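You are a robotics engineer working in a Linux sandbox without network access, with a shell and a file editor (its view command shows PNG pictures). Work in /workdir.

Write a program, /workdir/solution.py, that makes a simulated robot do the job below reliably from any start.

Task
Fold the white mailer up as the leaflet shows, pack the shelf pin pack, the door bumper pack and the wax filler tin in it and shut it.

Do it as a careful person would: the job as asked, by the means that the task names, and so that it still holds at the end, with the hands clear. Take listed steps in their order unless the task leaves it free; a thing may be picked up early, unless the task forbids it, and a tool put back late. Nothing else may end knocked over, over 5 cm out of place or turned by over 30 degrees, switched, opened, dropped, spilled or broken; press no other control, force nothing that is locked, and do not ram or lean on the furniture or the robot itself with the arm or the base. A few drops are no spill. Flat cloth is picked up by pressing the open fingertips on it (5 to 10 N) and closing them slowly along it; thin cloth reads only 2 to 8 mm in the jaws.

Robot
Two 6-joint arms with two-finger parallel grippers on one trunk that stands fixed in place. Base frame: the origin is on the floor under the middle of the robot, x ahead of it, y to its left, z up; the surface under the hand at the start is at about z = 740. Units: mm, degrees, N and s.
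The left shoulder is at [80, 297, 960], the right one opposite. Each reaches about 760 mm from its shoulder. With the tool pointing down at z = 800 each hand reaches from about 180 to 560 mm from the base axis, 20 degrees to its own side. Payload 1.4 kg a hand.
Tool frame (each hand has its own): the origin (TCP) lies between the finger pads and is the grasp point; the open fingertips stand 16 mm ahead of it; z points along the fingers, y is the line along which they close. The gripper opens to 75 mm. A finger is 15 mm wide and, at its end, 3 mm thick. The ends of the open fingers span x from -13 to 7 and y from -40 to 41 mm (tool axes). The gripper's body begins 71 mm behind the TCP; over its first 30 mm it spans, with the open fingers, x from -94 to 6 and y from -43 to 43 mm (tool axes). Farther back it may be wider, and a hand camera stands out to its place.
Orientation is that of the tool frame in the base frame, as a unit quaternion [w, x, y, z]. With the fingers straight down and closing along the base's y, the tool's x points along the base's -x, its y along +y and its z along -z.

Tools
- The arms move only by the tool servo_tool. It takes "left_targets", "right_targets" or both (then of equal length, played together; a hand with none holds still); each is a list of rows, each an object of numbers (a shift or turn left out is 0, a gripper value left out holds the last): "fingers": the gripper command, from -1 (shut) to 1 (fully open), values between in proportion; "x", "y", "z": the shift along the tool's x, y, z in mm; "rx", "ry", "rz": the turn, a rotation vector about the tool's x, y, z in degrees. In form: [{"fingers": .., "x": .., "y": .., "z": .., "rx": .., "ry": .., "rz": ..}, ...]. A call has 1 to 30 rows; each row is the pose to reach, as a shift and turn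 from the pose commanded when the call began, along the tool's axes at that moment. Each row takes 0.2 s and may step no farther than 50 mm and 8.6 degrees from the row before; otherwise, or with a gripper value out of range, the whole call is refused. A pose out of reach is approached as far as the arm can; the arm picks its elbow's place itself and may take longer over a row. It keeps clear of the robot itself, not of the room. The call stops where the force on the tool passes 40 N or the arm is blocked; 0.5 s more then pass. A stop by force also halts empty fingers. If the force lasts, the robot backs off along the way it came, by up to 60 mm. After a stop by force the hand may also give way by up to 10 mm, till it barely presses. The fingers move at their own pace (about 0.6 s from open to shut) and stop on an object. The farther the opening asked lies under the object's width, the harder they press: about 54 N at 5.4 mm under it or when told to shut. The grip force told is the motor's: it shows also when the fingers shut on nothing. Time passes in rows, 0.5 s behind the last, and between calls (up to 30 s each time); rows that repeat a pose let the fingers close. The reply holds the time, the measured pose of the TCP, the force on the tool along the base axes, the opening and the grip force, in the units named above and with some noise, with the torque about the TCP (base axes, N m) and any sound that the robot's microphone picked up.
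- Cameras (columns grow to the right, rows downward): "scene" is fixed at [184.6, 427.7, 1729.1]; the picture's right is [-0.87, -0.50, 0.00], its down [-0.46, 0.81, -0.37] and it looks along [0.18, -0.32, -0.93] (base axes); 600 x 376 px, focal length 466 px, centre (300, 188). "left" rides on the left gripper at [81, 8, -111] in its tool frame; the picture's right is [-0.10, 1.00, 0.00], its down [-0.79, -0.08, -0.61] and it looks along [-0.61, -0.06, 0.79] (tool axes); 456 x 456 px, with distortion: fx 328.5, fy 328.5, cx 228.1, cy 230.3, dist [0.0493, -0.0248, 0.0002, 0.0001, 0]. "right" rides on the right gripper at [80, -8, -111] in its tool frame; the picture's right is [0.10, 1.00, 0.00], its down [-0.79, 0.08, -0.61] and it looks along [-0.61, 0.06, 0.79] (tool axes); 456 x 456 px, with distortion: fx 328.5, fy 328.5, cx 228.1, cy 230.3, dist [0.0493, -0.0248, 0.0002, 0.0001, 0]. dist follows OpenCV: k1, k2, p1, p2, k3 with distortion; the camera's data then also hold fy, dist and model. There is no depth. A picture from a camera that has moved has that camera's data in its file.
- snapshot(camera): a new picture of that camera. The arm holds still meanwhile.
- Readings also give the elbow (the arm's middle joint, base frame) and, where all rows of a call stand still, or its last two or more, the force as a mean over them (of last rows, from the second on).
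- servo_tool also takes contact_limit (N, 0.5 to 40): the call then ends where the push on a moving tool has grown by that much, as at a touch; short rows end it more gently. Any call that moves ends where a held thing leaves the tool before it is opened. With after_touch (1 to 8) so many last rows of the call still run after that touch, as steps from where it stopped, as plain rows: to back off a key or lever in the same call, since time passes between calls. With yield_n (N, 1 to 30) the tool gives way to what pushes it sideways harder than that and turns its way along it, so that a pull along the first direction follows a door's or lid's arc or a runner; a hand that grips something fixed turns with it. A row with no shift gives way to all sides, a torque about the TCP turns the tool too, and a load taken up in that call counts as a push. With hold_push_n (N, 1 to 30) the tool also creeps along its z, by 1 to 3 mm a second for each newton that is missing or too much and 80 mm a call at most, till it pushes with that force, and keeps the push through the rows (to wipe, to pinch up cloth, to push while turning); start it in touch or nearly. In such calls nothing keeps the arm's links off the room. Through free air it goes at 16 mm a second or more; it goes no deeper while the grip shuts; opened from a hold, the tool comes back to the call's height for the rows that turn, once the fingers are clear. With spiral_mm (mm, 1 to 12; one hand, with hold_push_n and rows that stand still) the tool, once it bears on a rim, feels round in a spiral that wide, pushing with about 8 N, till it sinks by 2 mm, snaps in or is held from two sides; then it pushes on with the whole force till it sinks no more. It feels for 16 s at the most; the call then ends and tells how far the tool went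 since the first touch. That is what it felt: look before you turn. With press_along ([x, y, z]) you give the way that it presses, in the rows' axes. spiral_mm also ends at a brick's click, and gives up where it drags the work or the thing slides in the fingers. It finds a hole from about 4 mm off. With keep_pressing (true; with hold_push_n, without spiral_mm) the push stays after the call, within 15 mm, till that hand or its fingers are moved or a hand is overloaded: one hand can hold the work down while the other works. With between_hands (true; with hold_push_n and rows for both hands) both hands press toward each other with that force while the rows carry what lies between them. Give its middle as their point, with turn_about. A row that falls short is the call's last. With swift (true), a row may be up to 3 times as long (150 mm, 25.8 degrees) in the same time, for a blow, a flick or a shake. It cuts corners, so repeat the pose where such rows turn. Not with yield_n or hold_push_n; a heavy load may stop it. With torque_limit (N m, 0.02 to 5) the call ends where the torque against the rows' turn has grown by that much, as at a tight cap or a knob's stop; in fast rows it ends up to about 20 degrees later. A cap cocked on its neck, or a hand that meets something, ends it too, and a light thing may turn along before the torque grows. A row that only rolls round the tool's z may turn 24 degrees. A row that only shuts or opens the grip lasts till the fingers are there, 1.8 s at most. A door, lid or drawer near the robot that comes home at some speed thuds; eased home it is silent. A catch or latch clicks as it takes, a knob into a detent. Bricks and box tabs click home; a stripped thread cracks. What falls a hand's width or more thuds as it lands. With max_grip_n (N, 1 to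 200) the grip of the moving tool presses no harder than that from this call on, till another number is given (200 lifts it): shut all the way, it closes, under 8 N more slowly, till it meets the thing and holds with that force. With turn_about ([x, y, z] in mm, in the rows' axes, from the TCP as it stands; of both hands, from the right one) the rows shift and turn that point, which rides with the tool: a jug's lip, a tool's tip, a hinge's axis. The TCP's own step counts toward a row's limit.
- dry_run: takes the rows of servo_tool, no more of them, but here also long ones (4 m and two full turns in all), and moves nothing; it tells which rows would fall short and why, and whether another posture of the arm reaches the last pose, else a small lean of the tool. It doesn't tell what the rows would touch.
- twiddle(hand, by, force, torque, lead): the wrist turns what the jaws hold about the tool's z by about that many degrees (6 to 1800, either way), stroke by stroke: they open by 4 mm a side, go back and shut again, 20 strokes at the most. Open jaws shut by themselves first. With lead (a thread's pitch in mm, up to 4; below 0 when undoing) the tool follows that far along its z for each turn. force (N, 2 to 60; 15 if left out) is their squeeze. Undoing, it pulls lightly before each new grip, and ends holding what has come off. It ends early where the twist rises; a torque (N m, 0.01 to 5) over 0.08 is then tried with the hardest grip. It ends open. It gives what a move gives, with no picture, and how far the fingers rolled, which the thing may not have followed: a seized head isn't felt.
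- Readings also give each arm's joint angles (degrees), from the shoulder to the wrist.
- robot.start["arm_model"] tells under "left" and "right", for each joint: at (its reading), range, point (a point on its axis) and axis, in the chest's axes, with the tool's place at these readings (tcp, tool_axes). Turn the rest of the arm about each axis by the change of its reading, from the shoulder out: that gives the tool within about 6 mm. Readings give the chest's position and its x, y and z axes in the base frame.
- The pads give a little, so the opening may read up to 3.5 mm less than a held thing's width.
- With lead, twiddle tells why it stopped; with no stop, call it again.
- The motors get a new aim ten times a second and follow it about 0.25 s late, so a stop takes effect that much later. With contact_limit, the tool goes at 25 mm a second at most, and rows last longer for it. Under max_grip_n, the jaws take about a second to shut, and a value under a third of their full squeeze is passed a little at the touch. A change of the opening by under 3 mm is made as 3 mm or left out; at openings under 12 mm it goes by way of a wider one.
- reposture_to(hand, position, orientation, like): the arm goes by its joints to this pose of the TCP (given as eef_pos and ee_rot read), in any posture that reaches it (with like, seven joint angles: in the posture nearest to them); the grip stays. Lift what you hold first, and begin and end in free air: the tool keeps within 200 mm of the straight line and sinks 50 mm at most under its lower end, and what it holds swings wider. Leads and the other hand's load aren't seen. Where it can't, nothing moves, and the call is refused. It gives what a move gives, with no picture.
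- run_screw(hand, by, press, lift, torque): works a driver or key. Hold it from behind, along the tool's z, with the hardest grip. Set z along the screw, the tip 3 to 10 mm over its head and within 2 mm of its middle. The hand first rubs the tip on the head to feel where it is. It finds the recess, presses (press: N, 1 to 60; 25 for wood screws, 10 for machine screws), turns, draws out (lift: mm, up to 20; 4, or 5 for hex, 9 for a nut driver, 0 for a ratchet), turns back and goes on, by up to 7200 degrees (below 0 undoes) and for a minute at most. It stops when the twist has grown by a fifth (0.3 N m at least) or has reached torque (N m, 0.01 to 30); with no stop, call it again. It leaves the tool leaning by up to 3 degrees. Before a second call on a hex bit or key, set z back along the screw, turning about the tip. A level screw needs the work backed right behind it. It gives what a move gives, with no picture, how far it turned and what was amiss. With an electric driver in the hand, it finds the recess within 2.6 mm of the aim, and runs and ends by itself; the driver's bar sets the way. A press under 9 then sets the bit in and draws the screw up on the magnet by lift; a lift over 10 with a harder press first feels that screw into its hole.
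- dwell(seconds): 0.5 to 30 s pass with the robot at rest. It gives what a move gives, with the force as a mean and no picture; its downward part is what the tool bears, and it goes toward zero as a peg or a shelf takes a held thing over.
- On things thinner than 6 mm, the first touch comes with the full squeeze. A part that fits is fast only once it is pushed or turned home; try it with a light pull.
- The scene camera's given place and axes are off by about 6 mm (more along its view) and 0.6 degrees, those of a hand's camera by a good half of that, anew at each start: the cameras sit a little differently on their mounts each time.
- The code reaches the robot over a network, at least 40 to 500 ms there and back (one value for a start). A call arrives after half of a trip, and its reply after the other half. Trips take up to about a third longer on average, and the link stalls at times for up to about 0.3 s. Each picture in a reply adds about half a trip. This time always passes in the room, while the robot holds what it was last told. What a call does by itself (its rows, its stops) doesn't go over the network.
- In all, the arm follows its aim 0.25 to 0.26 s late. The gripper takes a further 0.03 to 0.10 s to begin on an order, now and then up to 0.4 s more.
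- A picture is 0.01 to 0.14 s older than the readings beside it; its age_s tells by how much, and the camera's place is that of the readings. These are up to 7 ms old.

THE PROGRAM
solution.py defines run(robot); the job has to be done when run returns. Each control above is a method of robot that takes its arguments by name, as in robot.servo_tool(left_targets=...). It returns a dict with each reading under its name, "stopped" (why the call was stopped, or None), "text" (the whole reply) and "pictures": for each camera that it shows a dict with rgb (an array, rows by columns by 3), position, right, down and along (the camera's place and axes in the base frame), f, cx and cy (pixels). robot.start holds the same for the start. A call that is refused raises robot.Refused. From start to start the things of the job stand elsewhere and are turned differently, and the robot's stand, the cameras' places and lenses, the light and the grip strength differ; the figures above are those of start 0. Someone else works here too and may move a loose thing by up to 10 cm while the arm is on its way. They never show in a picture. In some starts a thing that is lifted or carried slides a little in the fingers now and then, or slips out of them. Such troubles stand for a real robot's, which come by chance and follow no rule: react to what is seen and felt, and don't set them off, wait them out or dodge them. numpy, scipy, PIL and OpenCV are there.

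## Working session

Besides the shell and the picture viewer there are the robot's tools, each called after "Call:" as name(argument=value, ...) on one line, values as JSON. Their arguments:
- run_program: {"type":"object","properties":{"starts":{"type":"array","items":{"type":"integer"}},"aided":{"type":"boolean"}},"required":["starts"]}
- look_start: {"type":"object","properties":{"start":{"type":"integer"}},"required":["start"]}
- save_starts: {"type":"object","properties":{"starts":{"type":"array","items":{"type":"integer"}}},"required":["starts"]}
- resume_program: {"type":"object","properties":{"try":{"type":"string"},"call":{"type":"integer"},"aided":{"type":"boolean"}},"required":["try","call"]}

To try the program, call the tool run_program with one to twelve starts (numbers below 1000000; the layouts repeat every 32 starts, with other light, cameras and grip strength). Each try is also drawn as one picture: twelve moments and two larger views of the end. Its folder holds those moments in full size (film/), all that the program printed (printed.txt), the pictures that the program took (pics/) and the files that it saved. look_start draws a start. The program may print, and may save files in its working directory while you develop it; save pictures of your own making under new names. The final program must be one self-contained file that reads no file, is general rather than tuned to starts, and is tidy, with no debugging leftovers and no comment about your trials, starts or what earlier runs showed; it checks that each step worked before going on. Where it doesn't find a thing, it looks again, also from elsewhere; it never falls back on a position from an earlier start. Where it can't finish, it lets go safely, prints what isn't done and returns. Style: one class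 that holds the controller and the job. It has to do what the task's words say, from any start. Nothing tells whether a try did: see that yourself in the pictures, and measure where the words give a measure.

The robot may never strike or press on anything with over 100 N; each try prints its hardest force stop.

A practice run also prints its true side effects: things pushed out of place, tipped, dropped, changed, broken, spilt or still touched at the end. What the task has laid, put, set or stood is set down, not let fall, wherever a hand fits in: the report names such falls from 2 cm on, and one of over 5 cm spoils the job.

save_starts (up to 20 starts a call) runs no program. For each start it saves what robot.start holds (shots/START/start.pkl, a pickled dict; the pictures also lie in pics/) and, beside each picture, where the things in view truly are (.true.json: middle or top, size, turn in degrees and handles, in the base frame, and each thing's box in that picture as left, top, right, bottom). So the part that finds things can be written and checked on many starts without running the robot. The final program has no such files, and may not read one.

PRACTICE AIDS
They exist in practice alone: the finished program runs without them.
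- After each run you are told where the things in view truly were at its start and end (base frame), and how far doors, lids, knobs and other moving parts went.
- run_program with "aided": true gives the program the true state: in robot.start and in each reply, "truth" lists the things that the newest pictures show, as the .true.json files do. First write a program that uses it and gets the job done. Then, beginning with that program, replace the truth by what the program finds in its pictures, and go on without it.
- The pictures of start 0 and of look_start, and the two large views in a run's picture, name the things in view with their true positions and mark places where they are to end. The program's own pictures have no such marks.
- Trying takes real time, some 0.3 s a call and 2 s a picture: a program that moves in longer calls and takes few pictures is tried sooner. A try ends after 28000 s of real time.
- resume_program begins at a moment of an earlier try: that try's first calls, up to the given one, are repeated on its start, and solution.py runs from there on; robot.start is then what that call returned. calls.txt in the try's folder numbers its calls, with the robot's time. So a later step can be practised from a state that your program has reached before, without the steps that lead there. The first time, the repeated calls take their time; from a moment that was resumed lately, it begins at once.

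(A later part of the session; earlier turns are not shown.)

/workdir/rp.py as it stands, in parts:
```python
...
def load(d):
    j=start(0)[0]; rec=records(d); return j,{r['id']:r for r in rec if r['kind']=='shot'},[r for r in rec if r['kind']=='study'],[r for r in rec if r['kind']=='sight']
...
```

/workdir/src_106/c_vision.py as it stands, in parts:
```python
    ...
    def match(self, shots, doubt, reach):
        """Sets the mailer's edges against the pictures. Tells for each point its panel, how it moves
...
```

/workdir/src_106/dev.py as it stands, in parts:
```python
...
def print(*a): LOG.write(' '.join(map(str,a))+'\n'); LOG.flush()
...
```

```bash
cd /workdir && for n in 255 269; do echo "#### $n"; sed -n '/== tuck/,$p' runs/106_start$n/log.txt | cut -c1-150 | head -75; done
```

```text
#### 255
== tuck [551] t=999
[555] look step_tuck 0.72 rt=80(-4~0) ri=100(+4~0) 
[557] gripped l [5 68 220] e[5 2 -4] F[0 -1 -2] g2.3/34
[558] over l [4 49 189] e[4 -5 -3] F[-1 -1 4] g2.3/34 back:87 lid:-6 tuck:84
[565] look step_tuck 0.55 e[-0.1  2.4  0.4] tuck=41(-1~2) rt=80(-4~0) ri=100(+4~0)  back:91 lid:1 tuck:42
== lid [566] t=1030
[573] (10, np.float64(49.07209890767741), np.float64(-26.859461249197174), 14) l [3 30 220] e[3 1 10] F[0 -1 -1] g44.1/0 lid:5 tuck:48
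[574] (12, 72, -12, 15) l [2 21 199] e[2 -2 5] F[0 3 3] g55.9/0 lid:8 tuck:66
[575] (12, 90, 0, 15) l [2 19 188] e[2 -5 6] F[0 2 2] g58.9/0 tuck:78
[576] (13, 105, 11, 12) l [2 18 175] e[2 -6 5] F[0 0 4] g52.8/0 tuck:93
[577] (15, 118, 23, 6) l [3 21 168] e[3 -2 8] F[0 -2 3] g41.8/0 lid:10 tuck:101
  [578] !! stopped in row 7 (left hand): the held thing left the tool; the comman 
[579] (18, 127, 35) l [2 23 162] e[2 3 11] F[0 -2 4] g31.9/2 lid:13 tuck:108
[580] (18, 130, 36) l [2 23 160] e[2 2 10] F[0 -3 4] g31.5/2 tuck:112
[581] (36, 123, 36) l [3 -2 144] e[3 2 11] F[0 2 3] g35.0/1 lid:28
[584] (62, 123, 36) l [2 -34 100] e[2 -7 3] F[1 2 2] g35.0/2 B(379,30,-94,0) front:90 lid:60 tuck:102
[585] (74, 110, 36) l [-1 -42 75] e[-1 -6 -3] F[0 1 2] g41.4/0 B(388,30,-94,0) front:91 lid:75 tuck:76
[587] closed in l [-2 -38 77] e[-5 -12 -9] F[0 -2 -1] g41.4/0 B(391,31,-94,0) tuck:74
[588] released l [-3 -38 90] e[-5 1 -2] F[-1 -2 0] g58.5/0 lid:69 tuck:64
[589] down l [-5 -43 74] e[-7 -1 -2] F[-1 0 2] g58.5/0 lid:83
[592] pressed l [-6 -44 66] e[-9 -2 -10] F[1 0 11] g58.5/0 front:91 lid:87 tuck:45
  [596] TROUBLE the lid does not stay shut @ shut_lid:1901 step_lid:1921
[599] then l [1 -39 153] e[-1 3 7] F[1 1 -1] g58.5/0 lid:55 tuck:51
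[599] then r [143 -31 96] e[5 -2 -3] F[-2 1 -2] g0.0/5
[614] look recover 0.87 e[-2.7  3.5  0.1] lid=56(+0~2)? tuck=58(+0~20)? rw=90(+0~20)? lw=89(+0~20)? 
[614] look recover 0.87 e[-2.7  3.4  0.1] lid=56(+0~2)? tuck=58(+0~20)? rw=90(+0~20)? lw=89(+0~20)? 
[617] look recover 0.83 lid=56(+1~2) tuck=51(-0~2) rt=80(-3~0) ri=100(+4~0) rw=90(+0~20) lw=89(-0~20) 
[619] look recover 0.79 rt=80(-3~0) ri=100(+4~0) rw=90(+0~20) lw=89(-0~20) 
[622] look recover 0.86 rt=80(-3~0) ri=100(+4~0) rw=90(+0~20) lw=89(-0~20) 
[625] look recover 0.70 rt=80(-3~0) ri=100(+4~0) rw=91(+1~2) lw=74(-15~2) 
[637] look pin 0.74 e[ 0.7  3.9 -0.2] rt=80(-3~0) ri=100(+4~0) lw=74(-15~2) 
[642] pinned r [83 -57 66] e[0 -3 -3] F[-2 1 8] g0.0/31
[647] look open_lid 0.80 e[-2.4  4.2  0.1] rt=80(-3~0) ri=100(+4~0) lw=74(-15~2) 
[648] opened l [11 98 207] e[-2 -4 -4] F[-2 -6 -3] g74.9/1 front:91 back:89 lid:-13 tuck:53
[652] look open_lid 0.72 e[1.2 2.7 0.6] lid=11(+0~2) tuck=54(-0~2) rt=80(-3~0) ri=100(+4~0) lw=74(-15~2)  lid:11 tuck:55
[658] look take_wall 0.58 lid=11(-47~2) tuck=54(-33~2) rt=80(-3~0) ri=100(+4~0) lw=74(-15~2)  B(438,55,-118,0) back:91 lid:58 tuck:88
  [662] TROUBLE the mailer is not to be seen @ study:807 study:2086 look:788 approach:837 take_wall:1400 step_wings:1763 step_tuck:1784 shut_lid:1881 
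[665] then l [-90 -19 85] e[0 -5 0] F[0 0 2] g35.7/0 B(485,48,-136,0) lid:52 tuck:90
[665] then r [601 30 212] e[0 -8 12] F[0 1 0] g0.0/31
[675] look recover 0.58 e[-10.9  11.3   0.6] lid=0(+0~20)? tuck=54(+0~20)? rw=89(+0~20)? lw=74(+0~20)? 3s  B(485,41,-135,0) lid:20 tuck:64
[675] look recover 0.72 e[-2.1  2.7  0.5] lid=46(+0~2)? tuck=54(+0~20)? rw=89(+0~20)? lw=74(+0~20)? 
[675] look recover 0.76 e[-2.1  2.9  0.5] lid=46(+0~2)? tuck=54(+0~20)? rw=89(+0~20)? lw=74(+0~20)? 
[675] look recover 0.74 e[-2.1  2.5  0.5] lid=91(+0~20)? tuck=54(+0~20)? rw=89(+0~20)? lw=74(+0~20)? 
[678] look recover 0.70 lid=46(+26~20) tuck=54(-10~20) rt=80(-3~0) ri=100(+4~0) rw=89(-0~20) lw=74(-15~20) 
[680] look recover 0.69 lid=46(+26~20) tuck=54(-10~20) rt=80(-3~0) ri=100(+4~0) rw=89(-0~20) lw=74(-15~20) 
[683] look recover 0.58 e[-1.3  2.4  0.4] lid=46(+26~20) tuck=54(-10~20) rt=80(-3~0) ri=100(+4~0) rw=89(-0~20) lw=74(-15~20) 4s 
[686] look recover 0.71 lid=22(+2~2) tuck=67(+3~2) rt=80(-3~0) ri=100(+4~0) rw=90(+1~2) lw=74(-15~20) 
[689] look recover 0.80 e[-0.8  2.7 -0.1] rt=80(-3~0) ri=100(+4~0) lw=89(+0~2) 
  [703] TROUBLE the right hand cannot reach [389.  24. 840.] @ solve:426 travel:595 approach:836 pin:1737 open_lid:1824 shut_lid:1880 step_lid:1921
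[706] then l [-24 -658 203] e[3 3 3] F[2 2 -1] g74.9/0
[706] then r [588 164 205] e[2 -8 5] F[0 -2 -1] g22.0/0
[709] look recover 0.76 e[-1.4  2.1  0.4] lid=18(+0~2)? tuck=66(+0~20)? rw=90(+0~20)? lw=89(+0~20)? 
[709] look recover 0.83 e[-1.7  2.3  0.5] lid=46(+0~2)? tuck=66(+0~20)? rw=90(+0~20)? lw=89(+0~20)? 
[709] look recover 0.81 e[-1.7  2.3  0.5] lid=47(+0~2)? tuck=66(+0~20)? rw=90(+0~20)? lw=89(+0~20)? 
[709] look recover 0.81 e[-1.7  2.3  0.5] lid=47(+0~2)? tuck=66(+0~20)? rw=90(+0~20)? lw=89(+0~20)? 
[712] look recover 0.85 lid=22(+2~2) tuck=64(-0~2) rt=80(-3~0) ri=100(+4~0) rw=88(-2~2) lw=88(-1~2) 
[714] look recover 0.86 rt=80(-3~0) ri=100(+4~0) 
  [723] TROUBLE the right hand cannot reach [391.  18. 840.] @ solve:426 travel:595 approach:836 pin:1737 open_lid:1824 shut_lid:1880 step_lid:1921
[726] then l [-31 -664 202] e[5 2 2] F[2 1 -1] g74.9/0
[726] then r [588 144 216] e[0 -5 5] F[1 1 -1] g22.0/0
  File solve:426 < travel:595 < approach:836 < pin:1737 < open_lid:1824 < shut_lid:1880 < step_lid:1921 < attempt:1982 < run:2125
Trouble('the right hand cannot reach [391.  18. 840.]')
#### 269
== tuck [569] t=1043
[573] look step_tuck 0.73 tuck=-1(+3~2) 
[575] gripped l [2 67 221] e[2 1 -4] F[-1 -2 -1] g2.4/33 tuck:-1
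[576] over l [4 49 189] e[4 -4 -3] F[0 -1 2] g2.4/33 back:87 lid:-8 tuck:85
[583] look step_tuck 0.59 tuck=43(-1~2)  back:90 lid:1 tuck:44
== lid [584] t=1073
[591] (10, np.float64(51.10923792008891), np.float64(-25.74134043944308), 14) l [1 30 214] e[1 1 5] F[1 3 1] g45.2/0 back:91 lid:6 tuck:50
[592] (12, 72, -12, 15) l [0 19 195] e[0 -3 1] F[1 3 1] g56.1/0 lid:10 tuck:69
[593] (12, 90, 0, 15) l [0 18 185] e[0 -6 3] F[0 2 3] g59.2/0 tuck:81
[594] (13, 105, 11, 12) l [0 17 175] e[0 -7 5] F[-1 0 4] g53.0/0 tuck:92
[595] (15, 118, 23, 6) l [0 21 169] e[0 -2 9] F[-1 -4 4] g41.5/1 tuck:101
[596] (18, 127, 35) l [1 20 161] e[1 -1 10] F[-2 -3 4] g31.6/2 lid:14 tuck:109
[597] (18, 130, 36) l [1 19 160] e[1 -2 10] F[0 -1 7] g32.0/3
[598] (36, 123, 36) l [1 -7 142] e[1 -3 8] F[0 3 4] g35.4/3 lid:32
[601] (62, 123, 36) l [2 -38 101] e[2 -11 4] F[0 0 4] g35.0/2 lid:61 tuck:101
[602] (74, 110, 36) l [-4 -50 70] e[-4 -14 -8] F[1 0 2] g43.2/1 B(394,36,-94,0) front:90 lid:78 tuck:74
[604] closed in l [-2 -41 77] e[-11 -18 -15] F[-2 -3 1] g43.2/0 B(403,33,-93,0) lid:75
[605] released l [1 -41 91] e[-9 -6 -6] F[-1 -2 1] g58.1/0 lid:70 tuck:62
[606] down l [1 -48 76] e[-8 -9 -6] F[0 1 3] g58.1/0 lid:83
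[609] pressed l [-1 -50 67] e[-10 -11 -15] F[1 0 11] g58.1/0 front:91 lid:87 tuck:44
[613] look shut_lid 0.40 e[-2.6  0.8  0.2] lid=91(+36~0) tuck=88(+38~0)  lid:55 tuck:50
  [613] TROUBLE the lid does not stay shut @ shut_lid:1901 step_lid:1921
[616] then l [7 -50 155] e[-3 0 3] F[0 -1 0] g58.1/0
[616] then r [142 -42 97] e[5 0 -2] F[0 0 -2] g0.0/3
[631] look recover 0.61 e[-48.6   5.2  -0.1] lid=-17(+0~2)? tuck=20(+0~2)? rw=90(+0~20)? lw=89(+0~20)? 
[631] look recover 0.82 e[-2.7  1.9 -0.3] lid=54(+0~2)? tuck=58(+0~20)? rw=90(+0~20)? lw=89(+0~20)? 
[631] look recover 0.82 e[-2.7  1.9 -0.3] lid=54(+0~2)? tuck=58(+0~20)? rw=90(+0~20)? lw=89(+0~20)? 
[631] look recover 0.82 e[-2.7  1.8 -0.3] lid=55(+0~2)? tuck=58(+0~20)? rw=90(+0~20)? lw=89(+0~20)? 
[634] look recover 0.73 e[-3.1  1.2  0.1] lid=56(+1~2) tuck=49(-0~2) rw=90(+0~20) lw=89(+0~20) 
[636] look recover 0.71 e[-3.   1.2  0.1] rw=90(+0~20) lw=89(+0~20) 
[639] look recover 0.81 e[-2.4 -0.4  0.1] rw=90(+0~20) lw=89(+0~20) 
[642] look recover 0.78 rw=94(+4~2) lw=77(-12~2) 
[654] look pin 0.71 rw=94(+4~2) lw=77(-12~2) 
[659] pinned r [83 -54 68] e[0 0 -1] F[-1 1 8] g0.0/31
[663] look open_lid 0.73 e[-4.1  2.1  0. ] rw=94(+4~2) lw=77(-12~2)  front:91
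[664] opened l [15 98 209] e[1 -4 -3] F[-2 -3 -1] g75.1/0 B(410,29,-97,0) back:88 lid:-12 tuck:58
[668] look open_lid 0.68 e[0.1 2.1 0. ] lid=13(+1~2) tuck=54(-1~2) rw=94(+4~2) lw=77(-12~2)  back:90 lid:12 tuck:56
[674] look take_wall 0.47 e[15.3 -5.4 -1.5] lid=15(+12~2) tuck=54(-38~2) rw=94(+4~2) lw=77(-12~2)  B(412,31,-98,12) lid:3 tuck:93
[678] look take_wall 0.50 e[26.9 -6.2  0.6] lid=15(+14~2) tuck=54(-38~2) lw=83(-6~2)  B(413,30,-98,17) lid:1
[680] gripped l [-89 -11 46] e[0 3 1] F[1 -1 6] g8.8/36 B(456,20,-98,0) back:89 li:99 lw:76 lid:10 tuck:62
[686] look step_wings 0.76 e[ 2.1 -0.6  0.7] lid=15(+6~2) tuck=54(-4~2) rw=94(+5~2)  B(412,27,-96,0) lt:80 lw:85 tuck:59
[689] look pin 0.61 lid=15(+6~2) rw=94(+5~2) 
[694] pinned r [79 -35 67] e[-1 -1 -2] F[1 0 9] g0.0/32
[701] (10, np.float64(62.46582719950631), np.float64(-18.953380331840147), 14) l [2 -2 195] e[2 -1 3] F[1 2 1] g51.0/0 back:90 lid:17 tuck:67
[702] (12, 72, -12, 15) l [1 -11 178] e[1 -8 -5] F[2 1 1] g54.1/0 lid:22 tuck:76
[703] (12, 90, 0, 15) l [0 -10 163] e[0 -11 -9] F[1 0 2] g56.8/0 lid:25 tuck:89
[704] (13, 105, 11, 12) l [0 -11 151] e[0 -14 -10] F[1 0 3] g54.1/0 lid:27 tuck:98
[705] (15, 118, 23, 6) l [0 -7 145] e[0 -11 -4] F[0 -3 2] g41.8/1 lid:30 tuck:105
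  [706] !! stopped in row 7 (left hand): the held thing left the tool; the comman 
[707] (18, 127, 35) l [1 -8 142] e[1 -11 3] F[-1 -4 4] g32.6/3 lw:87 lid:35
[708] (18, 130, 36) l [1 -8 143] e[1 -12 4] F[0 -5 3] g32.6/3
[709] (36, 123, 36) l [1 -20 129] e[1 -13 -2] F[-1 -4 2] g36.0/2 lid:45 tuck:100
[712] (62, 123, 36) l [0 -38 90] e[0 -10 -8] F[0 2 1] g36.0/2 B(420,28,-96,0) lw:89 lid:68 tuck:92
[713] (74, 110, 36) l [-3 -46 67] e[-3 -11 -11] F[0 0 3] g42.2/1 lid:80 tuck:73
[715] closed in l [0 -37 76] e[-8 -14 -17] F[0 -2 1] g42.2/0 B(430,26,-96,0) lid:76
[716] released l [0 -37 91] e[-7 -2 -7] F[-2 -2 1] g58.1/0 lid:70 tuck:62
[717] down l [0 -42 75] e[-7 -4 -8] F[1 1 3] g58.1/0 lid:83
[720] pressed l [-2 -44 66] e[-9 -6 -17] F[1 0 12] g58.1/0 front:91 lid:87 tuck:42
[724] look shut_lid 0.35 e[-3.1  2.5  0.5] lid=91(+36~0) tuck=88(+38~0) rw=94(+4~2) lw=83(-6~0)  lid:55 tuck:50
  [724] TROUBLE the lid does not stay shut @ shut_lid:1901 step_lid:1921
[727] then l [6 -51 154] e[-3 3 1] F[0 -2 -3] g58.1/0 back:91
[727] then r [144 -44 95] e[3 0 -4] F[0 1 -1] g0.0/32
[742] look recover 0.92 e[-3.5  2.3  0.1] lid=54(+0~2)? tuck=58(+0~20)? rw=94(+0~20)? lw=83(+0~20)? 
[742] look recover 0.92 e[-3.4  2.3  0.1] lid=54(+0~2)? tuck=58(+0~20)? rw=94(+0~20)? lw=83(+0~20)? 
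[742] look recover 0.92 e[-3.4  2.3  0.2] lid=54(+0~2)? tuck=58(+0~20)? rw=94(+0~20)? lw=83(+0~20)? 
[742] look recover 0.92 e[-3.4  2.3  0.2] lid=54(+0~2)? tuck=58(+0~20)? rw=94(+0~20)? lw=83(+0~20)? 
[745] look recover 0.83 e[-3.2 -0.6  0.3] lid=57(+2~2) tuck=49(-1~2) rw=94(+4~20) lw=83(-6~20) 
[747] look recover 0.83 e[-3.3 -0.7  0.4] rw=94(+4~20) lw=83(-6~20) 
[750] look recover 0.87 e[-3.1  0.9  0.4] rw=94(+4~20) lw=83(-6~20) 
[753] look recover 0.77 rw=90(+1~2) lw=78(-11~2) 
[765] look pin 0.75 e[-0.1  2.2  0.2] lw=78(-11~2) 
[770] pinned r [84 -56 68] e[1 -2 -1] F[-1 -1 7] g0.0/31
[774] look open_lid 0.75 e[-3.5  4.4  0.6] lw=78(-11~2) 
[775] opened l [12 101 208] e[-1 -2 -4] F[1 1 1] g75.1/0 front:91 back:89 lid:-13 tuck:51
[779] look open_lid 0.75 lid=9(+0~2) tuck=55(-0~2) lw=78(-11~2)  back:90 lid:9 tuck:55
```

```bash
cd /workdir && cat > t89.py <<'EOF'
import glob,re,sys,numpy as np
rows=[]
for d in sorted(glob.glob('runs/*_start*')):
    if int(d[5:8])<76 or not glob.glob(d+'/log.txt'): continue
    t={'lid':0,'tuck':0}; 
    for l in open(d+'/log.txt'):
        for k,v in re.findall(r' (lid|tuck):(-?\d+)',l): t[k]=int(v)
        m=re.match(r'\[(\d+)\] \((\d+), (1\d\d), (\d+)(?:, \d+)?\) l \[(.*?)\] e\[(.*?)\] F\[(.*?)\] g([\d.]+)/(\d+)',l)
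        if m and int(m[4])>=35 and int(m[2])<=62:
            p,e=[list(map(int,m[i].split())) for i in (5,6)]
            rows.append((d[5:8],d[14:],int(m[2]),int(m[3]),p[1],p[2],e[1],e[2],float(m[8]),int(m[9]),t['lid'],t['tuck']))
import pickle; pickle.dump(rows,open('t89.pkl','wb'))
for r in rows:
    if r[2]==18 and r[3]>=130 and int(r[0])>=93: print(*r)
EOF
python3 t89.py
```

```text
093 240 18 135 28 159 6 10 29.2 2 11 125
093 240 18 140 29 158 5 10 25.7 2 11 131
093 241 18 135 26 165 4 16 29.5 2 8 118
093 241 18 140 27 165 3 17 25.9 2 8 124
093 242 18 135 28 162 6 13 29.4 2 10 118
093 242 18 140 28 160 4 12 26.6 1 10 124
093 243 18 135 27 156 6 7 28.2 3 10 127
093 243 18 140 32 152 9 4 25.6 2 6 141
093 244 18 135 27 160 5 10 28.8 1 11 123
093 244 18 140 29 159 5 11 26.0 1 11 129
093 245 18 135 25 167 3 18 29.8 3 11 106
093 245 18 140 26 166 2 18 27.0 2 11 111
093 245 18 135 -3 144 -7 6 28.7 4 33 115
093 245 18 140 -1 144 -7 7 26.4 3 33 119
093 247 18 135 29 167 7 18 29.6 2 8 117
093 247 18 140 30 164 6 16 25.5 1 10 126
093 248 18 135 28 161 6 12 27.3 3 11 123
093 248 18 140 33 154 10 6 25.4 2 8 139
093 250 18 135 26 162 4 12 29.2 2 11 117
093 250 18 140 27 160 3 12 25.8 2 11 124
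093 251 18 135 28 161 5 11 27.7 4 11 125
093 251 18 140 29 158 6 10 27.0 1 11 131
093 252 18 135 29 164 7 15 29.2 2 7 120
093 252 18 140 31 164 8 16 26.5 2 7 124
097 245 18 135 29 160 7 11 28.9 3 12 122
097 245 18 140 30 158 6 10 26.2 1 12 128
098 245 18 135 24 163 2 14 29.6 2 13 112
098 245 18 140 25 156 1 8 26.7 1 13 126
103 1026 18 135 28 160 8 11 28.2 2 10 130
103 1026 18 140 30 156 8 9 25.6 1 10 137
103 1031 18 135 25 162 3 13 29.6 2 12 116
103 1031 18 140 26 156 2 8 26.6 2 14 128
103 1032 18 135 30 157 8 8 27.8 2 9 133
103 1032 18 140 32 154 9 6 26.7 1 9 139
104 1032 18 130 27 156 6 7 32.8 2 9 128
105 1032 18 130 28 154 7 5 32.5 2 9 130
106 253 18 130 24 158 3 8 32.5 2 13 120
106 254 18 130 22 159 1 10 31.9 2 13 112
106 255 18 130 23 160 2 10 31.5 2 13 112
106 256 18 130 24 158 3 9 31.3 2 12 116
106 258 18 130 28 159 7 9 32.7 1 10 125
106 263 18 130 28 158 7 8 30.9 2 9 126
106 264 18 130 24 156 3 6 32.4 1 10 126
106 265 18 130 26 159 6 10 31.5 3 10 126
106 269 18 130 19 160 -2 10 32.0 3 14 109
106 269 18 130 -8 143 -12 4 32.6 3 35 105
106 277 18 130 23 161 2 11 32.3 2 11 114
106 281 18 130 28 158 6 8 32.7 1 10 125
106 282 18 130 23 158 2 8 32.4 2 12 120
```

```bash
cd /workdir && cat > t90.py <<'EOF'
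import pickle,numpy as np
np.set_printoptions(precision=2,suppress=True,linewidth=160)
rows=[r for r in pickle.load(open('t89.pkl','rb')) if int(r[0])>=93]
def fit(sel,cols,name):
    R=[r for r in rows if sel(r)]; A=np.array([cols(r) for r in R],float); y=np.array([r[11] for r in R],float)
    c=np.linalg.lstsq(A,y,rcond=None)[0]; e=A@c-y; print(name,len(R),c,'rms',e.std().round(1),'max',abs(e).max().round(1)); return c,R,e
s=lambda r:r[2]==18 and r[3]>=127 and r[5]>150 and r[4]>15
fit(s,lambda r:(1,r[3]-130,r[6],r[7]),'nominal,ey,ez')
fit(s,lambda r:(1,r[8]-30,r[4]-26,r[5]-160),'g,y,z')
fit(s,lambda r:(1,r[8]-30,r[5]-160),'g,z')
fit(s,lambda r:(1,r[3]-130,r[7]),'nominal,ez')
print([ (r[1],r[3],r[6],r[7],r[8],r[10],r[11]) for r in rows if r[2]==36 and int(r[0])>=103])
print([ (r[1],r[3],r[6],r[7],r[8],r[10],r[11]) for r in rows if r[2]==62 and int(r[0])>=103])
EOF
python3 t90.py; sed -n '/== pack/,/== tuck/p' runs/106_start281/log.txt | cut -c1-170
```

```text
nominal,ey,ez 61 [132.4    1.     0.9   -1.72] rms 3.2 max 8.2
g,y,z 61 [120.91  -0.86   0.91  -1.69] rms 3.1 max 7.1
g,z 61 [121.68  -1.37  -1.16] rms 4.8 max 10.7
nominal,ez 61 [131.6    0.95  -1.19] rms 4.9 max 10.7
[('1026', 132, 12, 10, 29.8, 24, 137), ('1031', 132, 8, 10, 31.1, 25, 128), ('1032', 132, 13, 8, 31.3, 21, 139), ('1032', 126, 7, 5, 32.8, 27, 132), ('1032', 123, 11, 6, 36.2, 24, 130), ('253', 123, 3, 8, 36.5, 29, 117), ('254', 123, 0, 8, 35.9, 30, 114), ('255', 123, 2, 11, 35.0, 28, 112), ('256', 123, 4, 7, 35.4, 29, 116), ('258', 123, 10, 10, 36.0, 23, 128), ('263', 123, 6, 9, 35.4, 26, 126), ('264', 123, 8, 9, 37.2, 24, 124), ('265', 123, 6, 10, 34.9, 26, 126), ('269', 123, -3, 8, 35.4, 32, 109), ('269', 123, -13, -2, 36.0, 45, 100), ('277', 123, 2, 12, 35.4, 27, 114), ('281', 123, 9, 8, 34.3,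 25, 128), ('282', 123, 5, 8, 36.2, 26, 122)]
[('1026', 128, 4, 11, 32.0, 51, 135), ('1031', 128, -2, 6, 33.7, 56, 124), ('1032', 128, 2, 5, 32.5, 54, 134), ('1032', 123, 2, 5, 34.2, 55, 129), ('1032', 123, 2, 6, 36.2, 55, 126), ('253', 123, -5, 8, 35.1, 56, 120), ('254', 123, -12, -4, 35.9, 65, 105), ('255', 123, -7, 3, 35.0, 60, 102), ('256', 123, -4, 3, 35.6, 58, 113), ('258', 123, 1, 10, 36.3, 54, 124), ('263', 123, -5, 3, 35.4, 59, 121), ('264', 123, -2, 12, 34.8, 51, 124), ('265', 123, -4, 5, 35.0, 58, 122), ('269', 123, -11, 4, 35.0, 61, 101), ('269', 123, -10, -8, 36.0, 68, 92), ('277', 123, -7, 3, 35.7, 60, 110), ('281', 123, -1, 11, 35.0, 52, 125), ('282', 123, -6, 2, 36.5, 59, 117)]
== pack [413] t=809
[417] look step_pack 0.71 e[ 4.6 -0.8  0.7] rw=0(-78~0)  B(406,122,-89,0) back:89 lid:-5
[419] sight shel [ 579. -202.   26.] e[-1.  2.  0.]
[419] sight door [ 492. -171.  126.] e[-0.  2. -2.]
[419] sight wax  [ 401. -140.    0.] e[ 1. -1.  0.]
[419] shelf pin pack (116, 30) 
[421] sight shel [ 580. -203.   26.] e[-0.  1.  0.]
[426] gripped r [342 158 2] e[2 -2 -3] F[-1 2 3] g43.9/16
[429] look pack 0.73 e[ 3.9 -0.8  0.8] 
[435] down r [-40 1 13] e[2 -4 1] F[0 1 2] g43.9/15 B(409,120,-87,0)
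[438] sight shel [415. 167.  92.] e[ 9. -1.  1.]
   items shel [-42.  -2.  12.] -2 t0 door [303.  66.   8.] -145 t0 wax  [264. -24.   9.] 11 t0
[440] door bumper pack (216, 24) 
[442] sight door [ 491. -175.  128.] e[-1. -2.  0.]
[447] gripped r [299 71 3] e[-3 -2 -2] F[1 0 3] g40.9/16
[450] look pack 0.71 e[4.9 0.  0.6] rw=0(-78~0) 
[456] down r [23 -21 12] e[-1 -2 2] F[1 -1 1] g40.9/15 B(414,120,-84,0)
[459] sight door [394. 103.   2.] e[-1.  4. -1.]
   items shel [-43.  -1.  12.] -2 t0 door [ 24. -20.  11.] -91 t0 wax  [262. -30.   9.] 10 t0
[461] wax filler tin (np.float64(-154.86364476499023), 36)  B(411,118,-86,0) rw:62
[463] sight wax  [ 399. -139.    0.] e[-1. -0.  0.]
[468] gripped r [267 -29 1] e[5 -2 -4] F[0 0 1] g46.9/14
[471] look pack 0.68 e[3.8 0.3 0.4] rw=0(-62~0) 
[476] down r [23 64 68] e[-13 28 58] F[2 -4 14] g46.9/15 B(449,156,-64,0) rw:79
[479] sight wax  NONE 
   items shel [-42.  -2.  12.] -1 t0 door [ 25. -23.  11.] -94 t0 wax  [57. 21. 12.] -70 t0
== wings [481] t=919
  [484] TROUBLE the mailer is not to be seen @ study:807 study:2086 look:788 approach:837 take_wall:1400 step_wings:1763
[487] then l [-433 -346 206] e[2 0 6] F[1 0 0] g23.8/0
[487] then r [90 -16 78] e[0 -2 -8] F[0 1 0] g43.6/0
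[497] look recover 0.56 e[-6.1 -3.1  0.2] lid=-7(+0~2)? tuck=0(+0~20)? 
[500] look recover 0.64 lid=-7(-2~20) tuck=0(+0~20) rw=0(-78~0) 
[502] look recover 0.64 lid=-7(-2~20) tuck=0(+0~20) rw=0(-78~0) 
[505] look recover 0.56 e[3.7 1.5 0.2] lid=-7(-2~20) tuck=-6(-6~2) rw=0(-78~0) 
[508] look recover 0.53 e[ 0.2 -2.1  0.2] lid=-7(-2~20) tuck=-6(-6~2) rw=0(-78~0) 
[511] look recover 0.63 e[-2.  -0.9  0.3] lid=-7(-2~20) tuck=-10(-10~2) rw=0(-78~0) 
[514] look recover 0.58 lid=-7(-2~20) tuck=-8(-8~2) rw=0(-78~0) 
[526] look take_wall 0.54 lid=-7(-2~20) tuck=-8(-8~2) rw=0(-78~0) 
[528] gripped r [85 -4 56] e[-5 10 10] F[0 0 6] g8.9/36 B(454,164,-65,1) rt:79 lid:-2 rw:74
  [530] !! SHORT right row 1 (row 1: the arm can't take that pose from this posture; short by 0.0 mm and 5.0 degrees)
[536] look step_wings 0.62 lid=-7(-4~20) tuck=-8(-8~2) rw=0(-71~0)  B(405,-8,-80,0) rt:77 ri:102 rw:71
[539] look pin 0.58 e[ 2.5 -2.7  0. ] lid=-7(-4~20) rw=0(-71~0) 
[544] pinned l [-81 -31 68] e[-1 3 -1] F[0 -3 11] g0.0/0
[548] look fold_wing 0.39 lid=-7(-4~20) tuck=-8(-8~2) rw=0(-71~1) 
  [550] TROUBLE the right hand has not got hold of the card @ take:1137 twist:1239 fold_wing:1753 step_wings:1772
[553] then l [-76 -30 68] e[-1 4 -1] F[0 -1 11] g0.0/0
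[553] then r [116 70 145] e[-1 -2 -3] F[0 -1 -1] g0.0/38
[568] look recover 0.67 e[ 2.3  0.9 -0.4] lid=-1(+0~2)? tuck=-8(+0~20)? rw=0(+0~20)?  B(401,-1,-80,0) lid:-4
[571] look recover 0.66 lid=-1(+3~20) tuck=-3(-3~2) rw=0(-71~20) 
[573] look recover 0.65 lid=-1(+3~20) rw=0(-71~20) 
[576] look recover 0.64 lid=-1(+3~20) tuck=-4(-4~2) rw=0(-71~20) 
[579] look recover 0.53 lid=-1(+3~20) tuck=-4(-4~2) rw=0(-71~20) 
[582] look recover 0.77 lid=-2(+1~2) tuck=-3(-3~2) rw=69(-2~2) 
[594] look take_wall 0.62 tuck=-3(-3~2) 
[596] gripped r [86 -3 53] e[-4 11 7] F[1 -2 5] g8.9/38 B(410,5,-81,2) lid:-1 ri:104 rw:74
  [598] !! SHORT right row 1 (row 1: the arm can't take that pose from this posture; short by 0.0 mm and 4.0 degrees)
[604] look step_wings 0.69 tuck=-3(-3~2) rt=80(+5~0) ri=100(-4~0) rw=70(-6~2)  B(406,-8,-80,0) rt:75 lid:-3 rw:76
[607] look pin 0.70 e[ 1.7 -2.3  1.1] rt=80(+5~0) ri=100(-4~0) 
[612] pinned l [-82 -32 68] e[-2 2 -1] F[0 -2 10] g0.0/0
[616] look fold_wing 0.54 e[ 2.2 -0.1  0.1] tuck=-3(-3~2) rt=80(+5~0) rw=76(-0~2) 
[618] gripped r [89 33 151] e[-1 2 0] F[0 -1 0] g2.3/34
[619] over r [51 50 150] e[2 0 1] F[4 -4 -1] g2.3/33 rw:154 tuck:-14
[625] look fold_wing 0.54 e[ 5.1  1.9 -0.1] rt=80(+5~0) rw=91(-0~2)  back:90 rw:91 tuck:-1
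[631] look take_wall 0.60 rt=80(+5~0) 
[633] gripped l [-91 -19 40] e[-1 -5 -5] F[-2 -1 1] g8.9/37 B(406,-6,-79,0)
[639] look step_wings 0.73 rt=80(+5~0)  B(395,27,-96,0) lt:78
[642] look pin 0.62 rt=80(+5~0) ri=100(-4~0) 
[647] pinned r [79 -37 67] e[-1 -3 -2] F[0 1 9] g0.0/5
[651] look fold_wing 0.68 rt=80(+5~0) ri=100(-4~0) 
[653] gripped l [-114 65 140] e[3 -1 -8] F[-1 1 1] g2.3/34 lid:-5
[654] over l [-52 44 144] e[-3 -7 -6] F[-3 -3 -1] g2.3/33 B(390,28,-93,1) lw:149 tuck:-16
[660] look fold_wing 0.77 e[ 5.2 -1.7  0. ] tuck=-2(+3~2) rt=80(+5~0) ri=100(-4~0) lw=89(+0~2)  li:101 lw:88 tuck:-5
== tuck [660] t=1232
```

```bash
cd /workdir && sed -n '/== left_side/,/== pack/p' runs/106_start281/log.txt | cut -c1-150 | tail -32; grep -n "rw:" runs/106_start281/log.txt | head -3 | cut -c1-150; sed -n '/    def put/,/    def step_pack/p' src/e_pack.py; grep -l "rw=0(-[1-9][0-9]\|lw=0(-[1-9][0-9]" runs/*/log.txt
```

```text
[337] gripped r [91 36 32] e[3 0 0] F[3 -3 2] g2.0/54 B(371,180,-83,0) rw:12
[341] held r [92 36 29] e[3 -1 -4] F[1 -1 11] g2.0/54 B(413,160,-89,0) lbe:88 back:88 rw:14
[345] look lift_side 0.74 rw=0(-14~0) li=29(+1~2)  lid:-4
[347] gripped l [-193 -1 20] e[2 -1 -1] F[-1 -1 0] g2.3/33 lt:2 li:31
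[348] lifted (104, 24) l [-99 -3 106] e[-9 -3 -2] F[-1 -2 -1] g2.3/33 B(411,159,-87,1) lo:75 li:28 back:89 rbe:94
[354] look roll_side 0.67 rw=0(-14~0) lo=40(+0~2)? li=29(+0~6)  B(413,160,-89,0) lo:40 back:88
[356] rolled l [-81 33 35] e[0 9 8] F[0 1 4] g28.4/0 lfe:90 lo:90 lt:10 li:138 lbe:90
[358] clamped l [-91 32 25] e[-2 8 7] F[2 0 4] g8.2/54 lt:56 li:123
[362] 6 l [-89 30 21] e[2 -2 -4] F[2 0 2] g15.2/1 lt:49
  [363] !! stopped in row 5 (left hand): the held thing left the tool; the comman 
[364] jaws l [-91 30 21] e[0 -3 -4] F[0 1 3] g10.6/4 lt:55 rbe:92
  [365] !! stopped in row 6 (left hand): the held thing left the tool; the comman 
[366] 13 l [-92 31 19] e[-1 -2 -2] F[0 -3 14] g9.9/1 lt:64 li:114
  [367] !!  click, click
[367] 18 l [-93 31 18] e[-2 -2 -2] F[1 -6 19] g9.9/0 lt:80 li:100
== right_side [372] t=732
[376] look lift_side 0.62 ri=28(+1~2)  B(415,161,-89,0) back:87 lid:-1 rw:21
[378] gripped r [193 -4 18] e[-2 -4 -4] F[0 0 1] g2.3/33 rt:2 ri:31
[379] lifted (104, 30) r [122 -2 102] e[31 -2 -5] F[12 -4 -1] g2.3/33 B(416,160,-88,3) ro:50 rt:9 ri:48 rw:44
[387] look roll_side 0.68 e[ 2.6 -1.3  0.5] ro=23(+0~2)? ri=28(-0~6) rw=0(-29~0)  B(402,114,-91,0) back:86 ro:28 rt:1 ri:29 rw:29
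[390] rolled r [74 23 29] e[-7 -1 1] F[1 -1 2] g30.0/2 B(407,118,-88,0) ro:90 rt:10 rbe:90 ri:140 rw:79
  [391] !! stopped in row 7 (right hand): the held thing left the tool; the comma 
[393] clamped r [85 21 17] e[-5 -3 0] F[-2 0 5] g8.2/53 rt:58 ri:121
[397] 6 r [83 22 17] e[-1 -7 -3] F[1 -5 7] g15.5/0 rt:53 ri:119
  [398] !! stopped in row 4 (right hand): the held thing left the tool; the comma 
[399] jaws r [85 23 16] e[1 -6 -3] F[-1 -3 6] g9.6/4 rt:59
[400] 13 r [85 23 14] e[1 -7 -3] F[0 -7 15] g9.2/2
[401] 18 r [86 22 13] e[1 -8 -3] F[-1 -8 22] g9.2/1 rt:64 ri:115
[402] 22 r [85 21 11] e[1 -8 -3] F[-1 -10 26] g9.2/2 rfe:90 rt:72 ri:108
  [403] !!  click, click
[403] 25 r [87 20 5] e[2 -10 -7] F[0 -10 28] g9.2/3 rt:80 ri:100
== pack [413] t=809
107:[331] look hand_over 0.84 rw=0(-30~0)  B(370,182,-84,0) rw:30
109:[337] gripped r [91 36 32] e[3 0 0] F[3 -3 2] g2.0/54 B(371,180,-83,0) rw:12
110:[341] held r [92 36 29] e[3 -1 -4] F[1 -1 11] g2.0/54 B(413,160,-89,0) lbe:88 back:88 rw:14
    def put(self, name, T, height):
        """Sets the held thing down from a height; tells whether it was still held then."""
        self.move(R, shift(z=height) @ T, by_joints=True, step=24)
        self.settle(R)
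        if not self.holds(name):
            return False
        self.move(R, shift(z=10) @ T, step=14)
        self.move(R, T, step=4, wait=1)
        self.note('down', R)
        held, self.load = self.holds(name), None
        self.fingers(R, SIZES[name][0] + 9, 3)
        self.move(R, shift(z=height) @ T, step=18)
        return held

    def free_spot(self, name, outlines, lean):
        """The nearest place right of the mailer where a thing is out of the way and in easy reach. It
        is set down there with the hand at some lean or, with none, slid there."""
        start, shoulder = np.array(self.things[name][:2]), np.array([60, -300])
        others = [other[:2] for key, other in self.things.items() if key != name]

        def merit(p):
            room = [norm(p - np.array(other)) - 35 for other in others]
            room += [norm(np.linspace(start, p, 12) - other).min() - 10 for other in others if lean is None]
            return min(*room, room_at(p, outlines), 55) - norm(p - start) / 100 - max(0, norm(p - shoulder) - 470) / 6

        spots = product(np.arange(max(self.near + 45, 260), 570, 10.0), np.arange(self.right, -30, 10.0))
        for stray, spot in product((0,) if lean else (12, 0), sorted(spots, key=merit, reverse=True)):
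            way, around = heading(shoulder - spot), spot + stray * np.array([(0, 1), (1, 0), (0, -1), (-1, 0)])
            if (not self.hemmed(name, *spot, way) and all(self.fits(self.clasp(*spot, way, k)) for k in (24, 30, lean or 24))
                    and (lean or all(self.clasps(name, *p) for p in around))):
                return spot
        self.things[name] = self.things.pop(name)       # the others go first and make room
        raise Trouble(f'there is no room for the {name}')

    def draw(self, name, spot):
        """Pulls a thing toward a spot with the shut fingers, hooked over its far edge if they reach it."""
        start, (width, length, height) = np.array(self.things[name][:2]), SIZES[name]
        way, home = spot - start, heading((60, -300) - start)
        slant = 0 if name == TIN else heading(way) - self.things[name][2]
        edge = 0.5 / max(abs(cos(slant)) / width, abs(sin(slant)) / length)
        poses = (shift(*start - beyond * unit(way), TABLE + height - under) @ tool(home + aside + roll, lean, home + aside)
                 for beyond, under in ((edge + 7, 4), (edge - 8, 0), (0, 0), (-10, 0))
                 for lean in (20, 32, 44, 52, 58, 63, 5, -15) for aside in (0, 20, 40) for roll in (0, 85, -85))
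        T = next((T for T in poses if not self.crowds(name, [apply(T, TIP)])
                  and all(self.fits(shift(*way * k / 5) @ T, 22) for k in range(6))), None)
        if T is None:
            raise Trouble(f'the {name} lies out of reach')
        if self.hover(name, shift(z=22) @ T, 0, height + 22, 10):
            self.move(R, T, step=5)
            self.press(R, 4)
            self.note('hooked', R)
            self.move(R, shift(*way) @ T, force=(*2.6 * unit(way), -4), step=12, wait=1)
            self.note('drawn', R)
            self.relax(R)
            self.move(R, shift(*-6 * unit(way), 45) @ self.aim(R))
            self.retire(*self.things)

    def fetch(self, name, outlines):
        """Brings a thing to a spot clear of some outlines, turned for an easy grip, or else the
        thing that hems it in; tells the spot."""
        x, y, yaw = self.things[name]
        if name != TIN and self.hemmed(name, x, y, yaw + 90):
            name = next((other for other in self.things if self.lies_near(other, (x, y), 85) and self.clasps(other)), name)
        options = self.clasps(name)
        spot = self.free_spot(name, outlines, max(options[0][1], 12) if options else None)
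        self.note(f'fetch {name} to {spot} by {options[:1]}')
        if not options:
            self.draw(name, spot)
        elif self.pick(name, *options[0]):
            self.put(name, self.clasp(*spot, heading([60 - spot[0], -300 - spot[1]]), max(options[0][1], 12)), 55)
            self.retire(name)
        return spot

    def inside(self, name):
        return (abs(apply(inv(self.box), (*self.things[name][:2], 0))[:2]) < (85, 60)).all()

    def pack(self, name):
        x, y, way, (least, most), tilt = BERTHS[name]
        for _ in range(10):
            options = [option for option in self.clasps(name) if least - 6 <= option[1] <= most + 6]
            if not options:
                self.fetch(name, self.footprint(self.box))
                continue
            grasp = min(options, key=lambda option: abs(option[1] - np.clip(option[1], least, most)))
            self.note(f'{name} {grasp}')
            if self.pick(name, *grasp):
                self.look()
                T = shift(z=3.5) @ self.clasp(*apply(self.box, (x, y, 0))[:2], unflat(self.box)[2] + way,
                                              np.clip(grasp[1], least, most), tilt)
                beside = shift(-25, -150, 95) @ T
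                self.move(R, beside, by_joints=True, step=24)
                done = self.put(name, T, 95)
                seen = self.sight(name, [self.shoot(R)], apply(T, TIP)[:2], 40)
                self.move(R, beside)
                if done or (seen and self.inside(name)):
                    self.retire()
                    return self.things.pop(name)
                self.retire(name)
            if self.inside(name):                       # it has slipped from the fingers into the box
                return self.things.pop(name)
        raise Trouble(f'the {name} does not get into the mailer')

    def step_pack(self):
runs/103_start1033/log.txt
runs/106_start281/log.txt
```

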